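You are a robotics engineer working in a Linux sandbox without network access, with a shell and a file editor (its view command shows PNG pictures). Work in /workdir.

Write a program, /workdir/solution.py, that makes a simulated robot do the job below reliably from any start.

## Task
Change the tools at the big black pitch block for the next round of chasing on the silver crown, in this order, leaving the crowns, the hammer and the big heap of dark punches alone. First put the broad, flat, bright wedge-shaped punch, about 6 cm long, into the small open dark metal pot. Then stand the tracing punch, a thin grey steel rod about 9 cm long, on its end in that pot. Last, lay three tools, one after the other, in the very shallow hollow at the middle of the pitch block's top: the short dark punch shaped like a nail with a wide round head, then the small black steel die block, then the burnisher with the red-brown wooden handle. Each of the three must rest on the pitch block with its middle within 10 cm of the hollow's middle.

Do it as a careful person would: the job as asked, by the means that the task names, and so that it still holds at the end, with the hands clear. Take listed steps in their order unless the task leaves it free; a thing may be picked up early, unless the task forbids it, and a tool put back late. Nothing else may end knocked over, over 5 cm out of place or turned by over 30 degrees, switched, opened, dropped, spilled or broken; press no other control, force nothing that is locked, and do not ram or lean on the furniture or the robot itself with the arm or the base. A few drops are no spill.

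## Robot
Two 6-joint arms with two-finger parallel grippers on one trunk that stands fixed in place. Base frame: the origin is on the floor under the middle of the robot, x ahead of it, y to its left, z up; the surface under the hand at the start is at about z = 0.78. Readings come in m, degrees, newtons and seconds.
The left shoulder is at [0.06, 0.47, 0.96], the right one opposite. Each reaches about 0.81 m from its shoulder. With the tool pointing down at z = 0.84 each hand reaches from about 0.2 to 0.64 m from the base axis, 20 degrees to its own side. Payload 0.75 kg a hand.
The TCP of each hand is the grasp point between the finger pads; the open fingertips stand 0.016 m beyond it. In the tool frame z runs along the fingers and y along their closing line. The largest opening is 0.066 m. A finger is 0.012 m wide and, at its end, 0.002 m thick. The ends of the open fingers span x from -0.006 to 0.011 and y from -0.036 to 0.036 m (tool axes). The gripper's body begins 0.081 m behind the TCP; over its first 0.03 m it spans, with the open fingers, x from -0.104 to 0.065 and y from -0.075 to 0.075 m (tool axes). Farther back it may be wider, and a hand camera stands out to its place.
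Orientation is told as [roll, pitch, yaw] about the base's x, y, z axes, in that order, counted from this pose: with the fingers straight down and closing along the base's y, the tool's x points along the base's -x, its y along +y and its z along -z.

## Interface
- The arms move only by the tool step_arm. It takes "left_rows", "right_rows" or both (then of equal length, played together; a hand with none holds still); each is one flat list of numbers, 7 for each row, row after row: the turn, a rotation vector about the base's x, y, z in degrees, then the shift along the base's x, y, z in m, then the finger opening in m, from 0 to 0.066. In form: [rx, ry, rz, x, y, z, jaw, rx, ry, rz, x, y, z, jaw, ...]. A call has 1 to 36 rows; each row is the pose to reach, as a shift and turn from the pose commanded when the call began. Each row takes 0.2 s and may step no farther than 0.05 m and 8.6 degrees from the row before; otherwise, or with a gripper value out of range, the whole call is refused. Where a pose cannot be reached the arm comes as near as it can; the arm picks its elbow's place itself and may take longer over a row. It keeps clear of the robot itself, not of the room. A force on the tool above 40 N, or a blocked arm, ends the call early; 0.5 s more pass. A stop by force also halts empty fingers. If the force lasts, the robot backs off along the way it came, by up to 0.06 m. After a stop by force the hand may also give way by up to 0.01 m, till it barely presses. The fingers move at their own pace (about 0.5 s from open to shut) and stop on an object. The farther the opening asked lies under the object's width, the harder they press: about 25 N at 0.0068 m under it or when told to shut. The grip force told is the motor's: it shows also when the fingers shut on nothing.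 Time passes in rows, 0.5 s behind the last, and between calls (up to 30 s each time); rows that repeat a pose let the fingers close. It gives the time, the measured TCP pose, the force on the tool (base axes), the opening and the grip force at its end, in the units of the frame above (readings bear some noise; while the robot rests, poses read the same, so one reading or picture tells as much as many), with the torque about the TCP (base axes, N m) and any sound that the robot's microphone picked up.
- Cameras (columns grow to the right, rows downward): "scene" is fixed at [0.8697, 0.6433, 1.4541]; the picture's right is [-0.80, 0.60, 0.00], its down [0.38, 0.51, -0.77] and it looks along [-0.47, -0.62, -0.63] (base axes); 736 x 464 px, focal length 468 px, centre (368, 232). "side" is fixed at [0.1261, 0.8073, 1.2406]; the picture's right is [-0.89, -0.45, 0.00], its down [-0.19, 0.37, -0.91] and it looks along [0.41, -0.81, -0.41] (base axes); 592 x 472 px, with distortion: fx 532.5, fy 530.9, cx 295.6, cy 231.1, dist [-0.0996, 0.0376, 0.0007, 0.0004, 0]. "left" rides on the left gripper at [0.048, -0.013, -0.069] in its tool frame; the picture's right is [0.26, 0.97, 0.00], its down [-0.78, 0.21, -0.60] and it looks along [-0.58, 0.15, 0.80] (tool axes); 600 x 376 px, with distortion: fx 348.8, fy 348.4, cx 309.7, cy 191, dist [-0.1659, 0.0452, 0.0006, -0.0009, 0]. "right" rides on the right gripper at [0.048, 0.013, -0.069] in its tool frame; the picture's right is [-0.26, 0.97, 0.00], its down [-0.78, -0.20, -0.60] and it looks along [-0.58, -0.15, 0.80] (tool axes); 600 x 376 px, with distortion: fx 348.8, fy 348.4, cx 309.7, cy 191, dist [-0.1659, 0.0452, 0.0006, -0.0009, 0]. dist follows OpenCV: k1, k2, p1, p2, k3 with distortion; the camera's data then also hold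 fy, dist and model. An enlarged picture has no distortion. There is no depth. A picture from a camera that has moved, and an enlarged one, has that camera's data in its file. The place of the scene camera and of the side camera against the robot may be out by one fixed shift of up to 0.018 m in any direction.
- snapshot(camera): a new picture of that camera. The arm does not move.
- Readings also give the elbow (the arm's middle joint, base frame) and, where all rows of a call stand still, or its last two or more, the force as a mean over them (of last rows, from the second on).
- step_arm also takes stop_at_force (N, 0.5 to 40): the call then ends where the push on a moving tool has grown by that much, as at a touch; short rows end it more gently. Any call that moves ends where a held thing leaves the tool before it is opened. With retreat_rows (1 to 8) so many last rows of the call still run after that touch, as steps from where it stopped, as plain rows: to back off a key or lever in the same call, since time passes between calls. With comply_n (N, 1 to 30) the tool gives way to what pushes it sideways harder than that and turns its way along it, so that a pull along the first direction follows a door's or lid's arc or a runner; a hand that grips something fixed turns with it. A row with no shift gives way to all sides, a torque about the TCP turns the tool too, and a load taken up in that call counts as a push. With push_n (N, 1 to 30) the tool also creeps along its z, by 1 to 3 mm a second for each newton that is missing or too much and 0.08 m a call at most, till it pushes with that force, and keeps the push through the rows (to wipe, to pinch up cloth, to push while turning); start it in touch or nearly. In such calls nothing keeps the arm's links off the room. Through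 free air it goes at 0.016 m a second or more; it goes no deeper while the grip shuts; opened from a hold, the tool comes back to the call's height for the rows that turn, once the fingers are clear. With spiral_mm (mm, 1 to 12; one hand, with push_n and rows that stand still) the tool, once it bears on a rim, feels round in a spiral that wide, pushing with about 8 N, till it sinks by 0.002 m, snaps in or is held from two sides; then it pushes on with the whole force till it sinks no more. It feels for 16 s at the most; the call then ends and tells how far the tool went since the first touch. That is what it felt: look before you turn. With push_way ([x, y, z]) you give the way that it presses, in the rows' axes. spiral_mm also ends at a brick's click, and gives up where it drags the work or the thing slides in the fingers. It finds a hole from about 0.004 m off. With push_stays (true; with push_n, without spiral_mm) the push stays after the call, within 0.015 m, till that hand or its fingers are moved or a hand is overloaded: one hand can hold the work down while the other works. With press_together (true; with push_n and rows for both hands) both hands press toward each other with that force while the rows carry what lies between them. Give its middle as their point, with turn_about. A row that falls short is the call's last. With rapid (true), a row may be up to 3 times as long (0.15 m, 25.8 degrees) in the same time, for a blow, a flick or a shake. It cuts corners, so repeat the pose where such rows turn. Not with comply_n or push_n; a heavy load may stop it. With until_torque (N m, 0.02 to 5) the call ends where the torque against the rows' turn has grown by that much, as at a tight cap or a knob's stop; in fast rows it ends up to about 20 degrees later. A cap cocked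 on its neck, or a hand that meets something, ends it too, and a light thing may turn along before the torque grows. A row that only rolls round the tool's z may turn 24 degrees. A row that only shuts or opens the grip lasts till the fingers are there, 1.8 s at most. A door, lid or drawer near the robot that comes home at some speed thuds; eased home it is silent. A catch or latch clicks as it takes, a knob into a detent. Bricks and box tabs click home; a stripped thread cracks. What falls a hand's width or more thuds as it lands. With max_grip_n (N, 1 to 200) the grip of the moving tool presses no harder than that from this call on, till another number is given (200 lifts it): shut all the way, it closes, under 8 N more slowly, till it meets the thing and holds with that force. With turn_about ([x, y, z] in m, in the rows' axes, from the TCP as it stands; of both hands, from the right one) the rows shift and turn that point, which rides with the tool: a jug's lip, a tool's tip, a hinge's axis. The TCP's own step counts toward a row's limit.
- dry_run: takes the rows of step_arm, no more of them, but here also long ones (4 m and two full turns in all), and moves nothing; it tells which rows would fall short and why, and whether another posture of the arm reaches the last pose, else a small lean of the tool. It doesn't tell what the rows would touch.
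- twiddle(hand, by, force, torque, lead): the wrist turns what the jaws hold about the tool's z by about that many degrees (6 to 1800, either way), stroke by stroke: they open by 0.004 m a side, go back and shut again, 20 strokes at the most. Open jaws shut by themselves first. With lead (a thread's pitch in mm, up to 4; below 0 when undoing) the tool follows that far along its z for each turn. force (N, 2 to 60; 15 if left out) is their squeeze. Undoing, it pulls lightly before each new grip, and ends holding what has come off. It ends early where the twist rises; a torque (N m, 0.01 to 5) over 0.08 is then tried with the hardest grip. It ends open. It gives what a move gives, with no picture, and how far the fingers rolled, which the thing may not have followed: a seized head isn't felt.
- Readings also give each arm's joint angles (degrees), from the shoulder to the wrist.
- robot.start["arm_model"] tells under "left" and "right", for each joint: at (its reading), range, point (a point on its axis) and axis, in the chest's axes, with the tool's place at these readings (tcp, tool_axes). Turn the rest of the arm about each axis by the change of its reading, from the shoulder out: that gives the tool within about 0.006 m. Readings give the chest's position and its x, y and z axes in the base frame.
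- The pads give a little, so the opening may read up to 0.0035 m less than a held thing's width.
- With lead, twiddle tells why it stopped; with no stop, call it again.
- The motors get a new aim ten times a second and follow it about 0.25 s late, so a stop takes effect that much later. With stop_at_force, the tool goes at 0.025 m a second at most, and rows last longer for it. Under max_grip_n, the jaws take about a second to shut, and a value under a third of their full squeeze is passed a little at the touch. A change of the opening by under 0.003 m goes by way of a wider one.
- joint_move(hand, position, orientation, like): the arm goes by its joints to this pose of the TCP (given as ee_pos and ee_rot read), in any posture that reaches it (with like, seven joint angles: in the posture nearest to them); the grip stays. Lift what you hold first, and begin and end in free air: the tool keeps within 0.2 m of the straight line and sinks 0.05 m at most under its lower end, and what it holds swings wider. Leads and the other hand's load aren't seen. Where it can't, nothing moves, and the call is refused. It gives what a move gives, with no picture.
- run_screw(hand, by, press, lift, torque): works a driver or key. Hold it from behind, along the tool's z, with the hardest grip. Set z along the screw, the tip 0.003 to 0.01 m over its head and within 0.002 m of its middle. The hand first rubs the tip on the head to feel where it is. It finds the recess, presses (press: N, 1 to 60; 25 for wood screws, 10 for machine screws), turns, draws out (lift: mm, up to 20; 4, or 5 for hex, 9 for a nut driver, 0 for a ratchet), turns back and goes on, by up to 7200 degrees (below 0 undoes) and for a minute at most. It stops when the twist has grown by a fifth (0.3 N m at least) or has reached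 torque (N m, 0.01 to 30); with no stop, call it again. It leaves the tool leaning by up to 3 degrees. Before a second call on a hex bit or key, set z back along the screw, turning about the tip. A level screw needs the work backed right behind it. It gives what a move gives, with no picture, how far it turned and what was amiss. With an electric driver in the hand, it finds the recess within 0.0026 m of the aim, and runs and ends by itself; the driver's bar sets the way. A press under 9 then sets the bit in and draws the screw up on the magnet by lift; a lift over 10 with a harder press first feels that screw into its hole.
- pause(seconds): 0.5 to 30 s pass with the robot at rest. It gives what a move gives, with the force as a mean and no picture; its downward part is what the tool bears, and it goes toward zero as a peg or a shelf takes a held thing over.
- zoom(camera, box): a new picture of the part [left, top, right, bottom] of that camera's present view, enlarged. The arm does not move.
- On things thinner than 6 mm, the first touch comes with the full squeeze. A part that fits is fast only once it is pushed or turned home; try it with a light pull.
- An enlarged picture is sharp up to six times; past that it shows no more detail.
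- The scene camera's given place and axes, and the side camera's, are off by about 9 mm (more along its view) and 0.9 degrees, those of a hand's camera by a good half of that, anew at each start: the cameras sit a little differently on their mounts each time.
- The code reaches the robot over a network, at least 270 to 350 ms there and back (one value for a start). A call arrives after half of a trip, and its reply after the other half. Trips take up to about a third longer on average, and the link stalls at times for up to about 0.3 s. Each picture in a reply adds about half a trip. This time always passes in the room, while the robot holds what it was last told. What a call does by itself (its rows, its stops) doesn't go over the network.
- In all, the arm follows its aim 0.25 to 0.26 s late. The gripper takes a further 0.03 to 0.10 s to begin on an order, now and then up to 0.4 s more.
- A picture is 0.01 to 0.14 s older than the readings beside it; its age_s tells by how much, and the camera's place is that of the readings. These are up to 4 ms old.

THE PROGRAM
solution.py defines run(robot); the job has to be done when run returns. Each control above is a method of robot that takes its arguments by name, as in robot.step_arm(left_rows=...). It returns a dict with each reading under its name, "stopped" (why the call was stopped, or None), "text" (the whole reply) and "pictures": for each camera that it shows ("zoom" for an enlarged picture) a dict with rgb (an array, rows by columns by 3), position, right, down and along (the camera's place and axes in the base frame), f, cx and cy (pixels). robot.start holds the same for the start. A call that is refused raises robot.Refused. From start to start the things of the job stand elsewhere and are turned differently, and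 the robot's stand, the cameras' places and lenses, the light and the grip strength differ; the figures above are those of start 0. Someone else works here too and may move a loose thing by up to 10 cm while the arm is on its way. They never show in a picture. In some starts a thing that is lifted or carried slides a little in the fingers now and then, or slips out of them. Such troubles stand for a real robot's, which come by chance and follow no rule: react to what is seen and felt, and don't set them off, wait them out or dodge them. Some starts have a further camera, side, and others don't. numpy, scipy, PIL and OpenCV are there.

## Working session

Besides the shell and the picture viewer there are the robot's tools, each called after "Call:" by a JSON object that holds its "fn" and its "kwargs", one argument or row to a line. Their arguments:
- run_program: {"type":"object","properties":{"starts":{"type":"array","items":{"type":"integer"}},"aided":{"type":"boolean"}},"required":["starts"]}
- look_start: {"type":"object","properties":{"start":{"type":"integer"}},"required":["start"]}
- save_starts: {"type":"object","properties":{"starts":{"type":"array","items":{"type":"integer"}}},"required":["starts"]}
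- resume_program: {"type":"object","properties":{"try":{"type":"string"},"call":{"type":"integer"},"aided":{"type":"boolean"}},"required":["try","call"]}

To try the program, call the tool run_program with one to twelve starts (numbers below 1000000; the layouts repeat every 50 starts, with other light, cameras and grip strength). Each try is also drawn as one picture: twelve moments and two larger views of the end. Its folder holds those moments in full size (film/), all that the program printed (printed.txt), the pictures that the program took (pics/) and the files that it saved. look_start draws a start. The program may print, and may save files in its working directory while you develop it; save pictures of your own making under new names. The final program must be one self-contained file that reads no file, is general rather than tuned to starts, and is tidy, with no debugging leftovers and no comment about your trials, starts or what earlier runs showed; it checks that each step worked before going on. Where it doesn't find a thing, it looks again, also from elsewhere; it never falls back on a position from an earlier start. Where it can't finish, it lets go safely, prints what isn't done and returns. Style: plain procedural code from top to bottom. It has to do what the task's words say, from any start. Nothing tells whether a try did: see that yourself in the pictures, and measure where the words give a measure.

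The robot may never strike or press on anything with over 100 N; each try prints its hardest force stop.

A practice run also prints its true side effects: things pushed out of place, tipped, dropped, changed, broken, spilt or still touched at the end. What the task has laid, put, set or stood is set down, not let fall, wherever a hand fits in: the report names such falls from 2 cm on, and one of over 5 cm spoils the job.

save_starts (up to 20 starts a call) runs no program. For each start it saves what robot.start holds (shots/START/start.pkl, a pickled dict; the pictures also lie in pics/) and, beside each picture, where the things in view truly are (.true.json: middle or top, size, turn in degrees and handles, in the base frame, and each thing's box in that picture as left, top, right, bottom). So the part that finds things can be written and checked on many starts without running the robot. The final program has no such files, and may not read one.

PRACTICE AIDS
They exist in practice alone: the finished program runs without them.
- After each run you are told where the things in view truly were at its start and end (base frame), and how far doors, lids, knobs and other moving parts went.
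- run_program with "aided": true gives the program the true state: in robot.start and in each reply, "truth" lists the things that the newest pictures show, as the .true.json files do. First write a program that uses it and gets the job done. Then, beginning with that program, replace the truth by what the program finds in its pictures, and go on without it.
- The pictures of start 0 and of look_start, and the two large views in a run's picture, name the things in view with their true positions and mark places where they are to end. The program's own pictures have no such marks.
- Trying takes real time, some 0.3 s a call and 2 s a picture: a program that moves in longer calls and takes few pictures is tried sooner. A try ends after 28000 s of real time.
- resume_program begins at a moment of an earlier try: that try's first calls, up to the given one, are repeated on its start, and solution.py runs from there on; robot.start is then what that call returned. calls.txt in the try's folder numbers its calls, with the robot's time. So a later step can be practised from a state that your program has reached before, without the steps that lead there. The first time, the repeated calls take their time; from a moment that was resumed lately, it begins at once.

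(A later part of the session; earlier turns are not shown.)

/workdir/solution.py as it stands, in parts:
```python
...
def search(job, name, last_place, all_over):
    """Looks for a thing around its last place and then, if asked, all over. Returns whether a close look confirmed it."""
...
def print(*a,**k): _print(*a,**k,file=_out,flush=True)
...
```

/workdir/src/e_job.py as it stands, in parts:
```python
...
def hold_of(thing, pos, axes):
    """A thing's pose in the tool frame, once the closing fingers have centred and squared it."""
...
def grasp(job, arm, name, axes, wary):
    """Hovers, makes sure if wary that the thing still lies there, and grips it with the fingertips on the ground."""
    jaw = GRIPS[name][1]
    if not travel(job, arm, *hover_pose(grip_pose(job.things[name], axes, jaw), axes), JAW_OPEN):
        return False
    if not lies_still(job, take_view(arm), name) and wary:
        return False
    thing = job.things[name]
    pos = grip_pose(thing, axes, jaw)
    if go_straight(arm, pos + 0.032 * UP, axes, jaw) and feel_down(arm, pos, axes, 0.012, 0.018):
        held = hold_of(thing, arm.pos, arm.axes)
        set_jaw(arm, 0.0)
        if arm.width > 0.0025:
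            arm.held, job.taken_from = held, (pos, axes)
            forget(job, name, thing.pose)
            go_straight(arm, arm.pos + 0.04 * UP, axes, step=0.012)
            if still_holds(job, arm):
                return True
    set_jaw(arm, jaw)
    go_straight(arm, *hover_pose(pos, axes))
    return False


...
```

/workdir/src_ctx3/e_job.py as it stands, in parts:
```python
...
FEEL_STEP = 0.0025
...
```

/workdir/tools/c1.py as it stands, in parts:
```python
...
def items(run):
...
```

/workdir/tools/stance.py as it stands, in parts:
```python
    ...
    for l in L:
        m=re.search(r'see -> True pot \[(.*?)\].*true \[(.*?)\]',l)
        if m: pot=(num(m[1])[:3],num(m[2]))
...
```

Call:
{"fn": "run_program", "kwargs": {
  "starts": [28,166],
  "aided": true
}}

```text
start 28: the program ran to its end; ended at 239 s after 115 calls; force stops 0; side effects: none; picture: runs/040_start28/film.png
truly, at the start (base frame, m): broad punch middle [0.43, 0.08, 0.854], turned -90.0 degrees; punch pot middle [0.552, 0.431, 0.807], turned 144.0 degrees; tracing punch middle [0.39, -0.04, 0.854], turned -90.0 degrees; punch pot top [0.552, 0.431, 0.784], turned 144.0 degrees; doming punch middle [0.375, 0.345, 0.785], turned 143.0 degrees; pitch block hollow top [0.505, 0.022, 0.842], turned 90.0 degrees; steel die block middle [0.356, 0.417, 0.788], turned 151.0 degrees; burnisher middle [0.602, -0.473, 0.788], turned -48.0 degrees; pitch block middle [0.468, 0.023, 0.819], turned 90.0 degrees; scale tare button middle [0.544, 0.535, 0.799], slid to -0.0 (shut 0.0, open 0.002); far left upper drawer middle [0.427, 0.395, 0.637], slid to 0.0 (shut 0.0, open 0.34); scale middle [0.63, 0.59, 0.789], turned -90.0 degrees
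truly, at the end (base frame, m): broad punch middle [0.555, 0.417, 0.812], turned 102.0 degrees; punch pot middle [0.552, 0.431, 0.807], turned 144.0 degrees; tracing punch middle [0.551, 0.45, 0.82], turned -94.0 degrees; punch pot top [0.552, 0.431, 0.784], turned 144.0 degrees; doming punch middle [0.375, 0.345, 0.785], turned 143.0 degrees; pitch block hollow top [0.505, 0.022, 0.842], turned 90.0 degrees; steel die block middle [0.356, 0.417, 0.788], turned 151.0 degrees; burnisher middle [0.602, -0.473, 0.788], turned -48.0 degrees; scale tare button middle [0.544, 0.535, 0.799], slid to -0.0 (shut 0.0, open 0.002); far left upper drawer middle [0.427, 0.395, 0.637], slid to 0.0 (shut 0.0, open 0.34); scale middle [0.63, 0.59, 0.789], turned -90.0 degrees
truly, parts that move: scale tare button slides from 0 (shut) to 2 (open) mm: -0 at the start, -0 to -0 on the way, -0 at the end; far left upper drawer slides from 0 (shut) to 340 (open) mm: 0 at the start, 0 to 0 on the way, 0 at the end; middle left upper drawer slides from 0 (shut) to 340 (open) mm: 0 at the start, 0 to 0 on the way, 0 at the end; middle left lower drawer slides from 0 (shut) to 340 (open) mm: 0 at the start, 0 to 0 on the way, 0 at the end

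start 166: the program ran to its end; ended at 240 s after 114 calls; force stops 0; side effects: none; picture: runs/040_start166/film.png
truly, at the start (base frame, m): broad punch middle [0.48, 0.03, 0.854], turned -90.0 degrees; punch pot middle [0.63, 0.388, 0.807], turned 39.0 degrees; tracing punch middle [0.44, -0.09, 0.854], turned -90.0 degrees; punch pot top [0.63, 0.388, 0.784], turned 39.0 degrees; doming punch middle [0.533, 0.298, 0.785], turned 5.0 degrees; pitch block hollow top [0.555, -0.028, 0.842], turned 90.0 degrees; steel die block middle [0.407, 0.373, 0.788], turned 59.0 degrees; burnisher middle [0.559, -0.412, 0.788], turned 95.0 degrees; pitch block middle [0.518, -0.027, 0.819], turned 90.0 degrees; silver offcut middle [0.544, 0.005, 0.843], turned 90.0 degrees; scale tare button middle [0.594, 0.485, 0.799], slid to -0.0 (shut 0.0, open 0.002); far left upper drawer middle [0.477, 0.345, 0.637], slid to 0.0 (shut 0.0, open 0.34)
truly, at the end (base frame, m): broad punch middle [0.638, 0.381, 0.812], turned 139.0 degrees; punch pot middle [0.628, 0.39, 0.807], turned 40.0 degrees; tracing punch middle [0.609, 0.405, 0.824], turned -40.0 degrees; punch pot top [0.628, 0.39, 0.784], turned 40.0 degrees; doming punch middle [0.533, 0.298, 0.785], turned 5.0 degrees; pitch block hollow top [0.555, -0.028, 0.842], turned 90.0 degrees; steel die block middle [0.407, 0.373, 0.788], turned 59.0 degrees; burnisher middle [0.559, -0.412, 0.788], turned 95.0 degrees; scale tare button middle [0.594, 0.485, 0.799], slid to -0.0 (shut 0.0, open 0.002); scale middle [0.68, 0.54, 0.789], turned -90.0 degrees
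truly, parts that move: scale tare button slides from 0 (shut) to 2 (open) mm: -0 at the start, -0 to -0 on the way, -0 at the end; far left upper drawer slides from 0 (shut) to 340 (open) mm: 0 at the start, 0 to 0 on the way, 0 at the end
```

```bash
cd /workdir && for s in 28 166; do echo == $s; cut -c1-260 runs/040_start$s/trace.txt | sed -n '9,80p'; done
```

```text
== 28
# 42 t   89 plan_pick -> obj broad punch left cost 1.2 tilt 30 head -90 y.z 0.00 x.z -0.50 (cpu 0.1)
# 44 t  122 see -> True broad punch [429.   80.5 856.2 -89.7] sc 0.81 0.77 0.87 | true [430.  80. 854.] y-90 t2 #44 (cpu 0.4)
# 44 t  122 plan_pick -> obj broad punch left cost 1.2 tilt 30 head -90 y.z 0.00 x.z -0.50 (cpu 0.1)
# 46 t  125  lies_still -> True broad punch [429.   80.5 856.2 -89.7] sc 0.81 0.77 0.87 | true [430.  80. 854.] y-90 t2 #46 (cpu 0.2)
# 56 t  139  feel_down -> True aim [428.8 105.8 870.3] miss [ 0.2 -1.3  2.7] tilt 30 head -90 y.z 0.00 x.z -0.50 (cpu 0.0)
   INHAND broad punch #58 [-13.9  -0.6  29.7] believed [-12.2   0.   26.7] w 15.3 
# 58 t  143 grasp -> True broad punch w 15.3 held [428.6  83.  892.8] y-90 t1 | true [428.  80. 891.] y-92 t2 #58 (cpu 0.2)
# 59 t  150  carry -> True aim [538.1 532.3 948.9] miss [-1.   1.6 -0.9] w 15.3 held [539.1 522.7 920.9] y100 t78 | true [540. 523. 919.] y90 t78 #59 (cpu 0.0)
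# 60 t  150  see -> True pot [550.9 432.7 834.8  85.2] sc 0.72 0.71 0.65 | true [552. 431. 807.] y144 t0 #60 (cpu 0.5)
# 61 t  153  carry -> True aim [549.5 440.7 909.2] miss [-0.2  0.2 -3.1] w 15.3 held [551.2 429.6 879.2] y101 t78 | true [552. 430. 877.] y91 t78 #61 (cpu 0.0)
# 73 t  166  feel_down -> True aim [551.2 430.9 841.2] miss [1.7 0.2 2.2] tilt 48 head -80 y.z -0.00 x.z 0.74 held [555.  419.6 816.6] y101 t78 | true [555. 420. 814.] y99 t77 #73 (cpu 0.1)
# 76 t  172  let_go -> None  (cpu 0.0)
# 78 t  174   see -> True pot [550.8 432.6 834.8  33.1] sc 0.71 0.65 0.67 | true [552. 431. 807.] y144 t0 #78 (cpu 0.5)
# 78 t  174  head_shows -> True  (cpu 0.5)
# 78 t  174 put_in_pot -> True  (cpu 1.2)
# 78 t  174 plan_pick -> obj tracing punch left cost 1.5 tilt 42 head -91 y.z 0.00 x.z -0.67 (cpu 0.1)
# 80 t  179 see -> True tracing punch [387.  -40.6 853.  -90.2] sc 0.79 0.76 0.89 | true [390. -40. 854.] y-90 t2 #80 (cpu 0.6)
# 80 t  179 plan_pick -> obj tracing punch left cost 1.5 tilt 42 head -90 y.z 0.00 x.z -0.67 (cpu 0.1)
# 82 t  186  lies_still -> True tracing punch [387.  -40.6 853.  -90.2] sc 0.79 0.76 0.89 | true [390. -40. 854.] y-90 t2 #82 (cpu 0.4)
# 90 t  197  feel_down -> True aim [387.1  -9.9 866.3] miss [-0.5 -0.4  8.5] tilt 42 head -90 y.z 0.00 x.z -0.67 (cpu 0.0)
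   INHAND tracing punch #92 [-10.2   2.6  37. ] believed [-7.7 -0.  36.6] w 7.4 
# 92 t  201 grasp -> True tracing punch w 7.4 held [389.4 -37.9 891.7] y-90 t1 | true [392. -40. 893.] y-91 t5 #92 (cpu 0.4)
   INHAND tracing punch #93 [-16.2   1.8  34. ] believed [-7.7 -0.  36.6] w 7.4 SLID
# 93 t  206  carry -> True aim [546.6 351.4 964.5] miss [-3.1 -1.3 -1.6] w 7.4 held [543.3 366.3 929.2] y-92 t80 | true [545. 358. 926.] y-98 t81 #93 (cpu 0.0)
# 94 t  206  see -> True pot [550.1 430.7 834.8  55.9] sc 0.65 0.67 0.63 | true [552. 431. 807.] y144 t0 #94 (cpu 0.6)
# 95 t  210  carry -> True aim [550.1 430.2 925.1] miss [ 0.2 -1.  -5.4] w 7.4 held [550.1 445.4 886. ] y-92 t80 | true [551. 437. 884.] y-98 t81 #95 (cpu 0.0)
#107 t  223  feel_down -> True aim [550.1 440.2 857.1] miss [ 3.1 -0.1  2.5] tilt 38 head 90 y.z 0.00 x.z 0.61 held [553.4 456.3 825.9] y-88 t80 | true [553. 448. 824.] y-95 t81 #107 (cpu 0.1)
   INHAND tracing punch #109 [-16.1  -1.3  37.4] believed [-7.7 -0.  36.6] w 24.2 SLID
#110 t  228  let_go -> None  (cpu 0.0)
#112 t  231   see -> True pot [550.  430.8 834.9 136.5] sc 0.67 0.63 0.64 | true [552. 431. 807.] y144 t0 #112 (cpu 0.6)
#112 t  231  head_shows -> False  (cpu 0.6)
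#114 t  234   see -> True pot [550.4 430.5 834.9  15. ] sc 0.63 0.64 0.82 | true [552. 431. 807.] y144 t0 #114 (cpu 0.4)
#114 t  234  head_shows -> True  (cpu 0.4)
#114 t  234 put_in_pot -> True  (cpu 1.9)
All tools are changed.
FINAL pot | true [552. 431. 807.] y144 t0 #115 ; broad | true [555. 417. 812.] y102 t63 #115 ; traci | true [551. 450. 820.] y-94 t65 #115 ; nail  | true [375. 345. 785.] y143 t12 #115 ; die b | true [356. 417. 788.] y151 t0 #115 ; burni | true [ 602. -473.  7
END clock 238.5 calls 115 cpu 67
== 166
# 42 t   86 plan_pick -> obj broad punch left cost 1.2 tilt 30 head -89 y.z 0.00 x.z -0.50 (cpu 0.1)
# 44 t  121 see -> True broad punch [479.   25.7 857.5 -90.3] sc 0.83 0.82 0.86 | true [480.  30. 854.] y-90 t2 #44 (cpu 0.4)
# 44 t  121 plan_pick -> obj broad punch left cost 1.2 tilt 30 head -90 y.z 0.00 x.z -0.50 (cpu 0.1)
# 46 t  126  lies_still -> True broad punch [479.   25.7 857.5 -90.3] sc 0.83 0.82 0.86 | true [480.  30. 854.] y-90 t2 #46 (cpu 0.2)
# 57 t  140  feel_down -> True aim [479.2  51.  871.6] miss [ 0.6 -1.2  0.4] tilt 30 head -90 y.z 0.00 x.z -0.50 (cpu 0.0)
   INHAND broad punch #59 [-9.7 -0.8 26.8] believed [-13.5  -0.   24.7] w 15.0 
# 59 t  145 grasp -> True broad punch w 15.0 held [478.8  26.7 894.7] y-91 t1 | true [478.  29. 891.] y-92 t2 #59 (cpu 0.2)
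   INHAND broad punch #60 [-17.2  -2.5  26.3] believed [-13.5  -0.   24.7] w 15.0 SLID
# 60 t  152  carry -> True aim [553.5 451.7 951.4] miss [ 0.8  0.3 -0.9] w 15.0 held [561.4 446.2 923.8] y138 t78 | true [562. 449. 920.] y135 t81 #60 (cpu 0.0)
# 61 t  152  see -> True pot [629.9 383.6 835.5  72.8] sc 0.69 0.68 0.69 | true [630. 388. 807.] y39 t0 #61 (cpu 0.5)
# 62 t  156  carry -> True aim [625.4 387.4 909.6] miss [-0.4 -0.1 -1.7] w 15.0 held [631.9 381.5 881.2] y140 t78 | true [633. 384. 878.] y137 t80 #62 (cpu 0.0)
# 73 t  167  feel_down -> True aim [633.1 381.  841.6] miss [-0.2 -0.1  3.3] tilt 48 head -40 y.z -0.00 x.z 0.74 held [639.8 375.1 818.3] y141 t78 | true [641. 377. 815.] y140 t80 #73 (cpu 0.1)
# 76 t  172  let_go -> None  (cpu 0.0)
# 78 t  174   see -> True pot [629.7 383.8 835.3  51.5] sc 0.68 0.69 0.75 | true [630. 388. 807.] y39 t0 #78 (cpu 0.6)
# 78 t  174  head_shows -> True  (cpu 0.6)
# 78 t  174 put_in_pot -> True  (cpu 1.2)
# 78 t  174 plan_pick -> obj tracing punch left cost 2.0 tilt 42 head -90 y.z 0.00 x.z -0.67 (cpu 0.3)
# 80 t  180 see -> True tracing punch [439.3 -93.8 856.3 -89.7] sc 0.80 0.79 0.85 | true [440. -90. 854.] y-90 t2 #80 (cpu 0.7)
# 80 t  180 plan_pick -> obj tracing punch left cost 2.0 tilt 42 head -90 y.z 0.00 x.z -0.67 (cpu 0.2)
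# 82 t  187  lies_still -> True tracing punch [439.3 -93.8 856.3 -89.7] sc 0.80 0.79 0.85 | true [440. -90. 854.] y-90 t2 #82 (cpu 0.4)
# 91 t  200  feel_down -> True aim [439.2 -63.1 869.7] miss [ 0.4 -0.3  3.3] tilt 42 head -90 y.z 0.00 x.z -0.67 (cpu 0.0)
   INHAND tracing punch #93 [-8.9  0.4 32.5] believed [-11.3  -0.   32.8] w 7.3 
# 93 t  204 grasp -> True tracing punch w 7.3 held [440.6 -90.9 892.4] y-90 t1 | true [441. -89. 891.] y-90 t3 #93 (cpu 0.5)
   INHAND tracing punch #94 [-16.5  -3.1  32.4] believed [-11.3  -0.   32.8] w 7.3 SLID
# 94 t  212  carry -> True aim [546.4 458.2 940.7] miss [ 1.   0.7 -1.2] w 7.3 held [562.6 446.4 911. ] y-38 t84 | true [562. 451. 907.] y-38 t98 #94 (cpu 0.0)
# 95 t  212  see -> True pot [629.9 383.7 835.4 147. ] sc 0.69 0.75 0.72 | true [630. 388. 807.] y39 t0 #95 (cpu 0.5)
# 96 t  215  carry -> True aim [602.7 406.5 920.5] miss [-0.5  1.1 -1.3] w 7.3 held [617.3 394.8 890.7] y-40 t84 | true [617. 399. 886.] y-40 t98 #96 (cpu 0.0)
#108 t  227  feel_down -> True aim [595.  412.9 852.5] miss [-0.6  1.4  3.1] tilt 54 head -40 y.z 0.00 x.z 0.81 held [609.4 401.4 827.2] y-45 t84 | true [609. 405. 823.] y-40 t100 #108 (cpu 0.1)
#111 t  232  let_go -> None  (cpu 0.0)
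#113 t  234   see -> True pot [628.3 384.6 834.2 146.3] sc 0.75 0.72 0.75 | true [628. 390. 807.] y40 t0 #113 (cpu 0.5)
#113 t  234  head_shows -> True  (cpu 0.5)
#113 t  234 put_in_pot -> True  (cpu 1.1)
All tools are changed.
FINAL pot | true [628. 390. 807.] y40 t0 #114 ; broad | true [638. 381. 812.] y139 t63 #114 ; traci | true [609. 405. 824.] y-40 t100 #114 ; nail  | true [533. 298. 785.] y5 t12 #114 ; die b | true [407. 373. 788.] y59 t0 #114 ; burni | true [ 559. -412.  788.
END clock 240.1 calls 114 cpu 64
```

```bash
cd /workdir && python - <<'EOF'
import glob,re,numpy as np,os
rows=[]
for r in sorted(glob.glob('runs/0*')):
    p=r+'/trace.txt'
    if not os.path.exists(p) or int(r[5:8])<22: continue
    L=open(p).read().split('\n')
    src=open(r+'/solution.py').read() if os.path.exists(r+'/solution.py') else ''
    st=re.search(r'STANCES = .*',src); trouble='MOVE' in src.replace('MOVED','')
    pot=None;cur=None
    for l in L:
        m=re.search(r'see -> True pot \[(.*?)\].*true \[(.*?)\]',l)
        if m: pot=(np.array(m[1].split(),float)[:3],np.array(m[2].split(),float))
        m=re.search(r'grasp -> True (\w+)',l)
        if m: cur=m[1]
        m=re.search(r'carry -> True.*held \[(.*?)\] y(-?\d+) t(-?\d+) \| true \[(.*?)\] y(-?\d+) t(-?\d+)',l)
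        if m: last=m
        m=re.search(r'feel_down -> True.*held \[(.*?)\] y(-?\d+) t(-?\d+) \| true',l)
        if m and cur=='tracing' and pot is not None:
            b=np.array(last[1].split(),float);t=np.array(last[4].split(),float);way=np.radians(int(last[2])+180);u=np.array([np.cos(way),np.sin(way),0]);v=np.array([-u[1],u[0],0])
            e=(t-pot[1])-(b-pot[0])
            F=re.search(r'traci \| true \[(.*?)\] y(-?\d+) t(-?\d+)',L[-3]+L[-2]+L[-4])
            print(r[5:],'T' if trouble else ' ',st[0][-14:] if st else '','err out %.1f side %.1f'%(e@u,e@v),'tilt held',last[3],'true',last[6],'dyaw',(int(last[5])-int(last[2])+180)%360-180,'final t',F[3] if F else None)
EOF
ls runs | sed 's/.*_start//' | sort -n | uniq -c | awk '{printf "%s:%s ",$2,$1}'
```

```text
022_start102   ": (0.023, 6)} err out 2.1 side 1.0 tilt held 86 true 95 dyaw 7 final t 98
023_start100   ": (0.023, 6)} err out 0.7 side 0.4 tilt held 86 true 93 dyaw 5 final t 94
023_start101   ": (0.023, 6)} err out 1.0 side -1.1 tilt held 86 true 95 dyaw 1 final t 96
023_start103   ": (0.023, 6)} err out 3.4 side 0.8 tilt held 86 true 95 dyaw -9 final t 100
023_start109   ": (0.023, 6)} err out 1.7 side 0.1 tilt held 87 true 95 dyaw 7 final t 97
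023_start110   ": (0.023, 6)} err out -0.8 side -0.6 tilt held 86 true 95 dyaw 3 final t 98
026_start166   ": (0.022, 6)} err out 1.0 side 0.8 tilt held 86 true 97 dyaw 4 final t 100
027_start200   : (0.0202, 8)} err out 2.8 side 1.4 tilt held 84 true 97 dyaw 7 final t 99
027_start203   : (0.0202, 8)} err out 0.8 side -0.0 tilt held 84 true 96 dyaw -2 final t 98
027_start204   : (0.0202, 8)} err out -0.1 side -1.5 tilt held 84 true 98 dyaw 3 final t 100
027_start205   : (0.0202, 8)} err out -1.7 side -0.1 tilt held 80 true 81 dyaw -4 final t 79
027_start208   : (0.0202, 8)} err out 1.5 side -1.2 tilt held 84 true 97 dyaw 5 final t 99
027_start216   : (0.0202, 8)} err out 1.2 side -2.1 tilt held 84 true 98 dyaw -2 final t 99
029_start211   : (0.0202, 8)} err out -2.8 side 0.5 tilt held 85 true 97 dyaw -8 final t 100
030_start212   : (0.0202, 8)} err out 1.1 side -1.4 tilt held 84 true 97 dyaw 5 final t 101
030_start212   : (0.0202, 8)} err out -1.2 side -2.7 tilt held 85 true 99 dyaw 1 final t 101
031_start213   : (0.0202, 8)} err out -1.7 side 0.2 tilt held 84 true 95 dyaw 2 final t 97
031_start213   : (0.0202, 8)} err out -2.0 side 0.2 tilt held 85 true 95 dyaw 3 final t 97
033_start215   : (0.0202, 8)} err out 0.0 side -0.5 tilt held 0 true 178 dyaw 0 final t 77
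033_start215   : (0.0202, 8)} err out -0.3 side -0.7 tilt held 85 true 80 dyaw -3 final t 77
033_start217   : (0.0202, 8)} err out -2.4 side 0.5 tilt held 80 true 81 dyaw -2 final t 81
034_start207   : (0.0202, 8)} err out -0.4 side -0.8 tilt held 84 true 98 dyaw 1 final t 99
035_start218   : (0.0202, 8)} err out -1.8 side 0.9 tilt held 84 true 98 dyaw 0 final t 101
036_start201   : (0.0202, 8)} err out 2.3 side -1.2 tilt held 84 true 93 dyaw 1 final t 94
036_start202   : (0.0202, 8)} err out 0.3 side 0.4 tilt held 0 true 162 dyaw -1 final t 78
036_start202   : (0.0202, 8)} err out -2.2 side 0.5 tilt held 1 true 177 dyaw 0 final t 78
036_start202   : (0.0202, 8)} err out 1.0 side -0.4 tilt held 84 true 82 dyaw -8 final t 78
036_start206   : (0.0202, 8)} err out 0.9 side -2.3 tilt held 84 true 97 dyaw 14 final t 98
040_start166   : (0.0202, 8)} err out 0.2 side 0.3 tilt held 84 true 98 dyaw 0 final t 100
040_start28   : (0.0202, 8)} err out -8.7 side 0.7 tilt held 80 true 81 dyaw -6 final t 65
0:8 1:3 2:7 3:3 4:3 5:2 6:1 7:6 8:1 9:7 12:1 13:1 16:1 18:1 19:1 20:1 21:1 22:1 23:1 24:1 25:1 26:1 27:1 28:2 29:1 52:1 60:1 61:1 62:1 63:1 64:1 65:1 66:1 67:1 68:1 69:1 100:2 101:2 102:2 103:2 104:1 105:1 106:1 107:1 108:1 109:2 110:2 152:1 157:1 161:1 162:1 163:1 164:1 165:1 166:3 167:1 168:1 169:1 200:1 201:1 202:1 203:1 204:1 205:1 206:1 207:1 208:1 209:1 211:2 212:1 213:1 214:2 215:2 216:1 217:2 218:2 250:1 251:1 253:1 254:1 255:1 256:1 258:1 259:1 260:1 261:1 302:1 307:1 
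```

```bash
cd /workdir && python - <<'EOF'
import glob,re,numpy as np,os
out={'broad':[],'tracing':[]}
for r in sorted(glob.glob('runs/0*')):
    p=r+'/trace.txt'
    if not os.path.exists(p) or int(r[5:8])<22: continue
    L=open(p).read().split('\n')
    pot=None;cur=None;miss=None;zs=None
    for l in L:
        m=re.search(r'see -> True pot \[(.*?)\].*true \[(.*?)\]',l)
        if m: pot=(np.array(m[1].split(),float)[:3],np.array(m[2].split(),float))
        m=re.search(r'(?:see|lies_still) -> True (broad|tracing) punch \[(.*?)\].*true \[(.*?)\]',l)
        if m: zs=np.array(m[2].split(),float)[:3]-np.array(m[3].split(),float)
        m=re.search(r'feel_down -> True aim \[(.*?)\] miss \[(.*?)\] tilt (\d+)',l)
        if m and 'held' not in l: miss=np.array(m[2].split(),float);tilt=int(m[3]);aim=np.array(m[1].split(),float)
        m=re.search(r'grasp -> True (\w+)',l)
        if m: cur=m[1]
        m=re.search(r'carry -> True.*held \[(.*?)\] y(-?\d+) t(-?\d+) \| true \[(.*?)\] y(-?\d+) t(-?\d+)',l)
        if m: last=m
        m=re.search(r'feel_down -> True.*x.z (\S+) held \[(.*?)\] y(-?\d+) t(-?\d+) \| true',l)
        if m and cur in out and pot is not None and int(m[4])>60:
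            b=np.array(last[1].split(),float);t=np.array(last[4].split(),float);way=np.radians(int(last[2])+180);u=np.array([np.cos(way),np.sin(way),0])
            e=(t-pot[1])-(b-pot[0])
            h=int(re.search(r'head (-?\d+)',l)[1]);fing=np.array([np.cos(np.radians(h)),np.sin(np.radians(h)),0])
            out[cur].append((miss[2],e@fing,zs[2]))
            if cur=='tracing': print(r[5:],'aim',aim,'pick miss z %.1f tilt %d seen dz %.1f | err along fingers %.1f (out=%+d)'%(miss[2],tilt,zs[2],e@fing,round(u@fing)))
for k,v in out.items():
    v=np.array(v);print(k,len(v),'mean',v.mean(0).round(1),'sd',v.std(0).round(1),'corr',np.corrcoef(v.T).round(2)[0,1],'slope',np.polyfit(v[:,0],v[:,1],1).round(2))
EOF
sed -n 1,9p runs/040_start28/trace.txt | cut -c1-300
```

```text
022_start102 aim [440.6 -57.4 866.1] pick miss z 3.8 tilt 48 seen dz -0.7 | err along fingers -2.1 (out=-1)
023_start100 aim [441.2  -7.7 868.6] pick miss z 3.0 tilt 42 seen dz 1.2 | err along fingers -0.6 (out=-1)
023_start101 aim [443.8 -11.2 868.8] pick miss z 4.1 tilt 42 seen dz 1.4 | err along fingers -1.0 (out=-1)
023_start103 aim [435.6 -58.3 868.7] pick miss z 4.3 tilt 42 seen dz 1.3 | err along fingers -3.4 (out=-1)
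023_start109 aim [486.7 -57.1 867.3] pick miss z 2.4 tilt 48 seen dz 0.6 | err along fingers -1.7 (out=-1)
023_start110 aim [439.3  -8.6 868.7] pick miss z 2.4 tilt 42 seen dz 1.3 | err along fingers 0.8 (out=-1)
026_start166 aim [439.6 -63.8 869.1] pick miss z 3.5 tilt 42 seen dz 1.7 | err along fingers -1.0 (out=-1)
027_start200 aim [440.2  -7.8 867.7] pick miss z 4.0 tilt 42 seen dz 0.3 | err along fingers -2.8 (out=-1)
027_start203 aim [435.8 -58.  868.8] pick miss z 2.7 tilt 42 seen dz 1.4 | err along fingers -0.8 (out=-1)
027_start204 aim [441.3 -57.6 868.3] pick miss z 3.1 tilt 42 seen dz 0.9 | err along fingers 0.1 (out=-1)
027_start205 aim [389.6 -11.7 869.1] pick miss z 2.9 tilt 42 seen dz 1.7 | err along fingers -1.6 (out=+1)
027_start208 aim [438.5  -8.8 868.1] pick miss z 2.8 tilt 42 seen dz 0.8 | err along fingers -1.5 (out=-1)
027_start216 aim [440.5 -62.4 868.9] pick miss z 4.0 tilt 42 seen dz 1.6 | err along fingers -1.2 (out=-1)
029_start211 aim [438.5  -7.6 866. ] pick miss z -0.1 tilt 48 seen dz -0.7 | err along fingers 2.8 (out=-1)
030_start212 aim [390.   -8.7 867. ] pick miss z 3.3 tilt 42 seen dz -0.4 | err along fingers -1.1 (out=-1)
030_start212 aim [390.   -8.7 867. ] pick miss z 3.3 tilt 42 seen dz -0.4 | err along fingers 1.1 (out=-1)
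031_start213 aim [441.9 -58.7 867.8] pick miss z -0.2 tilt 42 seen dz 0.4 | err along fingers 1.7 (out=-1)
031_start213 aim [441.9 -58.7 867.8] pick miss z -0.2 tilt 42 seen dz 0.4 | err along fingers 2.0 (out=-1)
033_start215 aim [534.8 164.9 860.3] pick miss z 3.7 tilt 42 seen dz 0.9 | err along fingers 0.3 (out=-1)
033_start217 aim [456.2   0.9 866. ] pick miss z 2.6 tilt 42 seen dz -1.3 | err along fingers -2.4 (out=+1)
034_start207 aim [438.9  41.  867.6] pick miss z 2.6 tilt 42 seen dz 0.3 | err along fingers 0.4 (out=-1)
035_start218 aim [496.3  -5.4 866.3] pick miss z 1.7 tilt 48 seen dz -0.5 | err along fingers 1.8 (out=-1)
036_start201 aim [481.6  45.7 869.8] pick miss z 2.7 tilt 42 seen dz -0.6 | err along fingers -2.4 (out=-1)
036_start202 aim [532.9  58.6 860.6] pick miss z 2.9 tilt 42 seen dz 0.2 | err along fingers -1.1 (out=-1)
036_start206 aim [515.   33.1 861.3] pick miss z 1.7 tilt 42 seen dz 0.9 | err along fingers -0.9 (out=-1)
040_start166 aim [439.2 -63.1 869.7] pick miss z 3.3 tilt 42 seen dz 2.3 | err along fingers -0.2 (out=-1)
040_start28 aim [387.1  -9.9 866.3] pick miss z 8.5 tilt 42 seen dz -1.0 | err along fingers -8.7 (out=+1)
broad 27 mean [1.  0.  1.4] sd [1.4 1.8 1.3] corr -0.6 slope [-0.78  0.82]
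tracing 27 mean [ 2.9 -0.9  0.5] sd [1.6 2.2 0.9] corr -0.85 slope [-1.12  2.41]
# 42 t   89 survey -> None 
      burnisher [ 600.2 -481.2  787.1  -49.5] sc 0.91 0.90 0.89 | true [ 602. -473.  788.] y-48 t3 #42
      pot [551.3 432.9 834.9  48.9] sc 0.72 0.72 0.71 | true [552. 431. 807.] y144 t0 #42
      nail punch [374.7 346.8 784.7 149.2] sc 0.88 0.88 0.83 | true [375. 345. 785.] y143 t12 #42
      die block [354.8 416.7 788.6 151.3] sc 0.89 0.88 0.88 | true [356. 417. 788.] y151 t0 #42
      broad punch [428.6  81.3 856.2 -90.3] sc 0.85 0.81 0.77 | true [430.  80. 854.] y-90 t2 #42
      tracing punch [388.1 -42.  854.8 -90.6] sc 0.79 0.76 | true [390. -40. 854.] y-90 t2 #42
      block [507.1  20.2   0.   -0.2] specks 16 errors [-0.7  0.1 -0.1  2.4  0.4  0.6  0.2  0.2  0.1  0.3 -0.2 -0. ] [ 1.8 -0.1 -0.4 -6.5  2.1  0.5  0.1  0.5  0.1  0.4 -0.   0.3] (cpu 61.3)
# 42 t   89 plan_pick -> obj broad punch left cost 1.2 tilt 30 head -90 y.z 0.00 x.z -0.50 (cpu 0.1)
```

```bash
cd /workdir && python - <<'EOF'
p='src/e_job.py';s=open(p).read()
old='''        held = hold_of(thing, arm.pos, arm.axes)
'''
new='''        # The touch tells the hand's height against the thing better than the readings do.
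        held = hold_of(thing, np.r_[arm.pos[:2], pos[2] + 0.7 * FEEL_STEP], arm.axes)
'''
assert s.count(old)==1
open(p,'w').write(s.replace(old,new))
EOF
tools/build.sh two; for r in runs/0*; do [ -f $r/trace.txt ] && ! grep -q "^MOVE *=" $r/solution.py && grep -H "MOVED punch pot\|MOVED pot" $r/trace.txt | cut -c1-170; done | head; grep -l "MOVED" runs/*/printed.txt | head
```

```text
1294 solution.py
```

Call:
{"fn": "run_program", "kwargs": {
  "starts": [28,78,211,213,27,26],
  "aided": true
}}

```text
start 28: the program ran to its end; ended at 240 s after 115 calls; force stops 0; side effects: none; picture: runs/041_start28/film.png
truly, at the start (base frame, m): broad punch middle [0.43, 0.08, 0.854], turned -90.0 degrees; punch pot middle [0.552, 0.431, 0.807], turned 144.0 degrees; tracing punch middle [0.39, -0.04, 0.854], turned -90.0 degrees; punch pot top [0.552, 0.431, 0.784], turned 144.0 degrees; doming punch middle [0.375, 0.345, 0.785], turned 143.0 degrees; pitch block hollow top [0.505, 0.022, 0.842], turned 90.0 degrees; steel die block middle [0.356, 0.417, 0.788], turned 151.0 degrees; burnisher middle [0.602, -0.473, 0.788], turned -48.0 degrees; pitch block middle [0.468, 0.023, 0.819], turned 90.0 degrees; scale tare button middle [0.544, 0.535, 0.799], slid to -0.0 (shut 0.0, open 0.002); far left upper drawer middle [0.427, 0.395, 0.637], slid to 0.0 (shut 0.0, open 0.34); scale middle [0.63, 0.59, 0.789], turned -90.0 degrees
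truly, at the end (base frame, m): broad punch middle [0.561, 0.422, 0.812], turned 131.0 degrees; punch pot middle [0.552, 0.432, 0.807], turned 145.0 degrees; tracing punch middle [0.545, 0.455, 0.824], turned -104.0 degrees; punch pot top [0.552, 0.432, 0.784], turned 145.0 degrees; doming punch middle [0.375, 0.345, 0.785], turned 143.0 degrees; pitch block hollow top [0.505, 0.022, 0.842], turned 90.0 degrees; steel die block middle [0.356, 0.417, 0.788], turned 151.0 degrees; burnisher middle [0.602, -0.473, 0.788], turned -48.0 degrees; scale tare button middle [0.544, 0.535, 0.799], slid to -0.0 (shut 0.0, open 0.002); far left upper drawer middle [0.427, 0.395, 0.637], slid to 0.0 (shut 0.0, open 0.34); scale middle [0.63, 0.59, 0.789], turned -90.0 degrees
truly, parts that move: scale tare button slides from 0 (shut) to 2 (open) mm: -0 at the start, -0 to -0 on the way, -0 at the end; far left upper drawer slides from 0 (shut) to 340 (open) mm: 0 at the start, 0 to 0 on the way, 0 at the end; middle left upper drawer slides from 0 (shut) to 340 (open) mm: 0 at the start, 0 to 0 on the way, 0 at the end; middle left lower drawer slides from 0 (shut) to 340 (open) mm: 0 at the start, 0 to 0 on the way, 0 at the end

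start 78: the program ran to its end; ended at 231 s after 115 calls; force stops 0; side effects: none; picture: runs/041_start78/film.png
truly, at the start (base frame, m): broad punch middle [0.43, 0.08, 0.854], turned -90.0 degrees; punch pot middle [0.552, 0.431, 0.807], turned 144.0 degrees; tracing punch middle [0.39, -0.04, 0.854], turned -90.0 degrees; punch pot top [0.552, 0.431, 0.784], turned 144.0 degrees; doming punch middle [0.375, 0.345, 0.785], turned 143.0 degrees; pitch block hollow top [0.505, 0.022, 0.842], turned 90.0 degrees; steel die block middle [0.356, 0.417, 0.788], turned 151.0 degrees; burnisher middle [0.602, -0.473, 0.788], turned -48.0 degrees; pointed punch middle [0.675, -0.731, 0.782], turned 134.0 degrees; pitch block middle [0.468, 0.023, 0.819], turned 90.0 degrees; pointed punch middle [0.68, -0.73, 0.782], turned 135.0 degrees; liner punch middle [0.704, -0.709, 0.783], turned 162.0 degrees; green plastic cap middle [0.722, -0.665, 0.785], turned -111.0 degrees; wooden box lid middle [0.588, -0.934, 0.841], turned to -0.0 degrees (shut 0.0, open 100.0); liner punch middle [0.703, -0.742, 0.785], turned 145.0 degrees; liner punch middle [0.725, -0.691, 0.783], turned -113.0 degrees
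truly, at the end (base frame, m): broad punch middle [0.555, 0.414, 0.814], turned 98.0 degrees; punch pot middle [0.552, 0.431, 0.807], turned 144.0 degrees; tracing punch middle [0.55, 0.455, 0.824], turned -97.0 degrees; punch pot top [0.552, 0.431, 0.784], turned 144.0 degrees; doming punch middle [0.375, 0.345, 0.785], turned 143.0 degrees; pitch block hollow top [0.505, 0.022, 0.842], turned 90.0 degrees; steel die block middle [0.356, 0.417, 0.788], turned 151.0 degrees; burnisher middle [0.602, -0.473, 0.788], turned -48.0 degrees; scale tare button middle [0.544, 0.535, 0.799], slid to -0.0 (shut 0.0, open 0.002); scale middle [0.63, 0.59, 0.789], turned -90.0 degrees
truly, parts that move: wooden box lid turns from 0 (shut) to 100 (open) degrees: -0 at the start, -0 to -0 on the way, -0 at the end; scale tare button slides from 0 (shut) to 2 (open) mm: -0 at the start, -0 to -0 on the way, -0 at the end

start 211: the program ran to its end; ended at 237 s after 118 calls; force stops 0; side effects: none; picture: runs/041_start211/film.png
truly, at the start (base frame, m): broad punch middle [0.48, 0.08, 0.854], turned -90.0 degrees; punch pot middle [0.75, 0.406, 0.807], turned 85.0 degrees; tracing punch middle [0.44, -0.04, 0.854], turned -90.0 degrees; punch pot top [0.75, 0.406, 0.784], turned 85.0 degrees; doming punch middle [0.519, 0.316, 0.785], turned 68.0 degrees; pitch block hollow top [0.555, 0.022, 0.842], turned 90.0 degrees; steel die block middle [0.416, 0.325, 0.788], turned -87.0 degrees; burnisher middle [0.495, -0.398, 0.788], turned 177.0 degrees; pitch block middle [0.518, 0.023, 0.819], turned 90.0 degrees; silver offcut middle [0.544, 0.055, 0.843], turned 90.0 degrees
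truly, at the end (base frame, m): broad punch middle [0.767, 0.408, 0.814], turned -170.0 degrees; punch pot middle [0.748, 0.405, 0.807], turned 85.0 degrees; tracing punch middle [0.735, 0.4, 0.818], turned 21.0 degrees; punch pot top [0.748, 0.405, 0.784], turned 85.0 degrees; doming punch middle [0.519, 0.316, 0.785], turned 68.0 degrees; pitch block hollow top [0.555, 0.022, 0.842], turned 90.0 degrees; steel die block middle [0.416, 0.325, 0.788], turned -87.0 degrees; burnisher middle [0.495, -0.398, 0.788], turned 177.0 degrees; scale tare button middle [0.594, 0.535, 0.799], slid to -0.0 (shut 0.0, open 0.002)
truly, parts that move: scale tare button slides from 0 (shut) to 2 (open) mm: -0 at the start, -0 to -0 on the way, -0 at the end; far left upper drawer slides from 0 (shut) to 340 (open) mm: 0 at the start, 0 to 0 on the way, 0 at the end; middle left upper drawer slides from 0 (shut) to 340 (open) mm: 0 at the start, 0 to 0 on the way, 0 at the end

start 213: the program ran to its end; ended at 243 s after 119 calls; force stops 0; side effects: none; picture: runs/041_start213/film.png
truly, at the start (base frame, m): broad punch middle [0.48, 0.03, 0.854], turned -90.0 degrees; punch pot middle [0.67, 0.309, 0.807], turned -70.0 degrees; tracing punch middle [0.44, -0.09, 0.854], turned -90.0 degrees; punch pot top [0.67, 0.309, 0.784], turned -70.0 degrees; doming punch middle [0.445, 0.342, 0.785], turned 55.0 degrees; pitch block hollow top [0.555, -0.028, 0.842], turned 90.0 degrees; steel die block middle [0.374, 0.281, 0.788], turned 42.0 degrees; burnisher middle [0.497, -0.411, 0.788], turned -160.0 degrees; pitch block middle [0.518, -0.027, 0.819], turned 90.0 degrees; silver offcut middle [0.544, 0.005, 0.843], turned 90.0 degrees; middle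 left upper drawer middle [0.477, -0.225, 0.637], slid to 0.0 (shut 0.0, open 0.34)
truly, at the end (base frame, m): broad punch middle [0.679, 0.295, 0.813], turned 122.0 degrees; punch pot middle [0.67, 0.31, 0.807], turned -70.0 degrees; tracing punch middle [0.66, 0.332, 0.824], turned -60.0 degrees; punch pot top [0.67, 0.31, 0.784], turned -70.0 degrees; doming punch middle [0.445, 0.342, 0.785], turned 55.0 degrees; pitch block hollow top [0.555, -0.028, 0.842], turned 90.0 degrees; steel die block middle [0.374, 0.281, 0.788], turned 42.0 degrees; burnisher middle [0.497, -0.411, 0.788], turned -160.0 degrees; scale tare button middle [0.594, 0.485, 0.799], slid to -0.0 (shut 0.0, open 0.002); scale middle [0.68, 0.54, 0.789], turned -90.0 degrees
truly, parts that move: middle left upper drawer slides from 0 (shut) to 340 (open) mm: 0 at the start, 0 to 0 on the way, 0 at the end; scale tare button slides from 0 (shut) to 2 (open) mm: -0 at the start, -0 to -0 on the way, -0 at the end; far left upper drawer slides from 0 (shut) to 340 (open) mm: 0 at the start, 0 to 0 on the way, 0 at the end

start 27: the program ran to its end; ended at 241 s after 117 calls; force stops 0; side effects: none; picture: runs/041_start27/film.png
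truly, at the start (base frame, m): broad punch middle [0.48, 0.13, 0.854], turned -90.0 degrees; punch pot middle [0.733, 0.42, 0.807], turned 155.0 degrees; tracing punch middle [0.44, 0.01, 0.854], turned -90.0 degrees; punch pot top [0.733, 0.42, 0.784], turned 155.0 degrees; doming punch middle [0.481, 0.453, 0.785], turned 151.0 degrees; pitch block hollow top [0.555, 0.072, 0.842], turned 90.0 degrees; steel die block middle [0.371, 0.464, 0.788], turned -105.0 degrees; burnisher middle [0.737, -0.347, 0.788], turned -27.0 degrees; pitch block middle [0.518, 0.073, 0.819], turned 90.0 degrees
truly, at the end (base frame, m): broad punch middle [0.743, 0.414, 0.812], turned 149.0 degrees; punch pot middle [0.731, 0.421, 0.807], turned 155.0 degrees; tracing punch middle [0.71, 0.434, 0.824], turned -31.0 degrees; punch pot top [0.731, 0.421, 0.784], turned 155.0 degrees; doming punch middle [0.481, 0.453, 0.785], turned 151.0 degrees; pitch block hollow top [0.555, 0.072, 0.842], turned 90.0 degrees; steel die block middle [0.371, 0.464, 0.788], turned -105.0 degrees; burnisher middle [0.737, -0.347, 0.788], turned -27.0 degrees; scale tare button middle [0.594, 0.585, 0.799], slid to -0.0 (shut 0.0, open 0.002)
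truly, parts that move: scale tare button slides from 0 (shut) to 2 (open) mm: -0 at the start, -0 to -0 on the way, -0 at the end

start 26: the program ran to its end; ended at 240 s after 114 calls; force stops 0; side effects: none; picture: runs/041_start26/film.png
truly, at the start (base frame, m): broad punch middle [0.43, 0.13, 0.854], turned -90.0 degrees; punch pot middle [0.677, 0.412, 0.807], turned 106.0 degrees; tracing punch middle [0.39, 0.01, 0.854], turned -90.0 degrees; punch pot top [0.677, 0.412, 0.784], turned 106.0 degrees; doming punch middle [0.483, 0.375, 0.785], turned -124.0 degrees; pitch block hollow top [0.505, 0.072, 0.842], turned 90.0 degrees; steel die block middle [0.344, 0.402, 0.788], turned 122.0 degrees; burnisher middle [0.676, -0.288, 0.788], turned 28.0 degrees; pitch block middle [0.468, 0.073, 0.819], turned 90.0 degrees; silver offcut middle [0.494, 0.105, 0.843], turned 90.0 degrees; middle left upper drawer middle [0.427, -0.125, 0.637], slid to 0.0 (shut 0.0, open 0.34); scale tare button middle [0.544, 0.585, 0.799], slid to -0.0 (shut 0.0, open 0.002)
truly, at the end (base frame, m): broad punch middle [0.687, 0.403, 0.812], turned 133.0 degrees; punch pot middle [0.677, 0.412, 0.807], turned 106.0 degrees; tracing punch middle [0.663, 0.43, 0.823], turned -50.0 degrees; punch pot top [0.677, 0.412, 0.784], turned 106.0 degrees; doming punch middle [0.483, 0.375, 0.785], turned -124.0 degrees; pitch block hollow top [0.505, 0.072, 0.842], turned 90.0 degrees; steel die block middle [0.344, 0.402, 0.788], turned 122.0 degrees; burnisher middle [0.676, -0.288, 0.788], turned 28.0 degrees; scale tare button middle [0.544, 0.585, 0.799], slid to -0.0 (shut 0.0, open 0.002); far left upper drawer middle [0.427, 0.445, 0.637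], slid to 0.0 (shut 0.0, open 0.34); scale middle [0.63, 0.64, 0.789], turned -90.0 degrees
truly, parts that move: middle left upper drawer slides from 0 (shut) to 340 (open) mm: 0 at the start, 0 to 0 on the way, 0 at the end; scale tare button slides from 0 (shut) to 2 (open) mm: -0 at the start, -0 to -0 on the way, -0 at the end; far left upper drawer slides from 0 (shut) to 340 (open) mm: 0 at the start, 0 to 0 on the way, 0 at the end; middle left lower drawer slides from 0 (shut) to 340 (open) mm: 0 at the start, 0 to 0 on the way, 0 at the end
```

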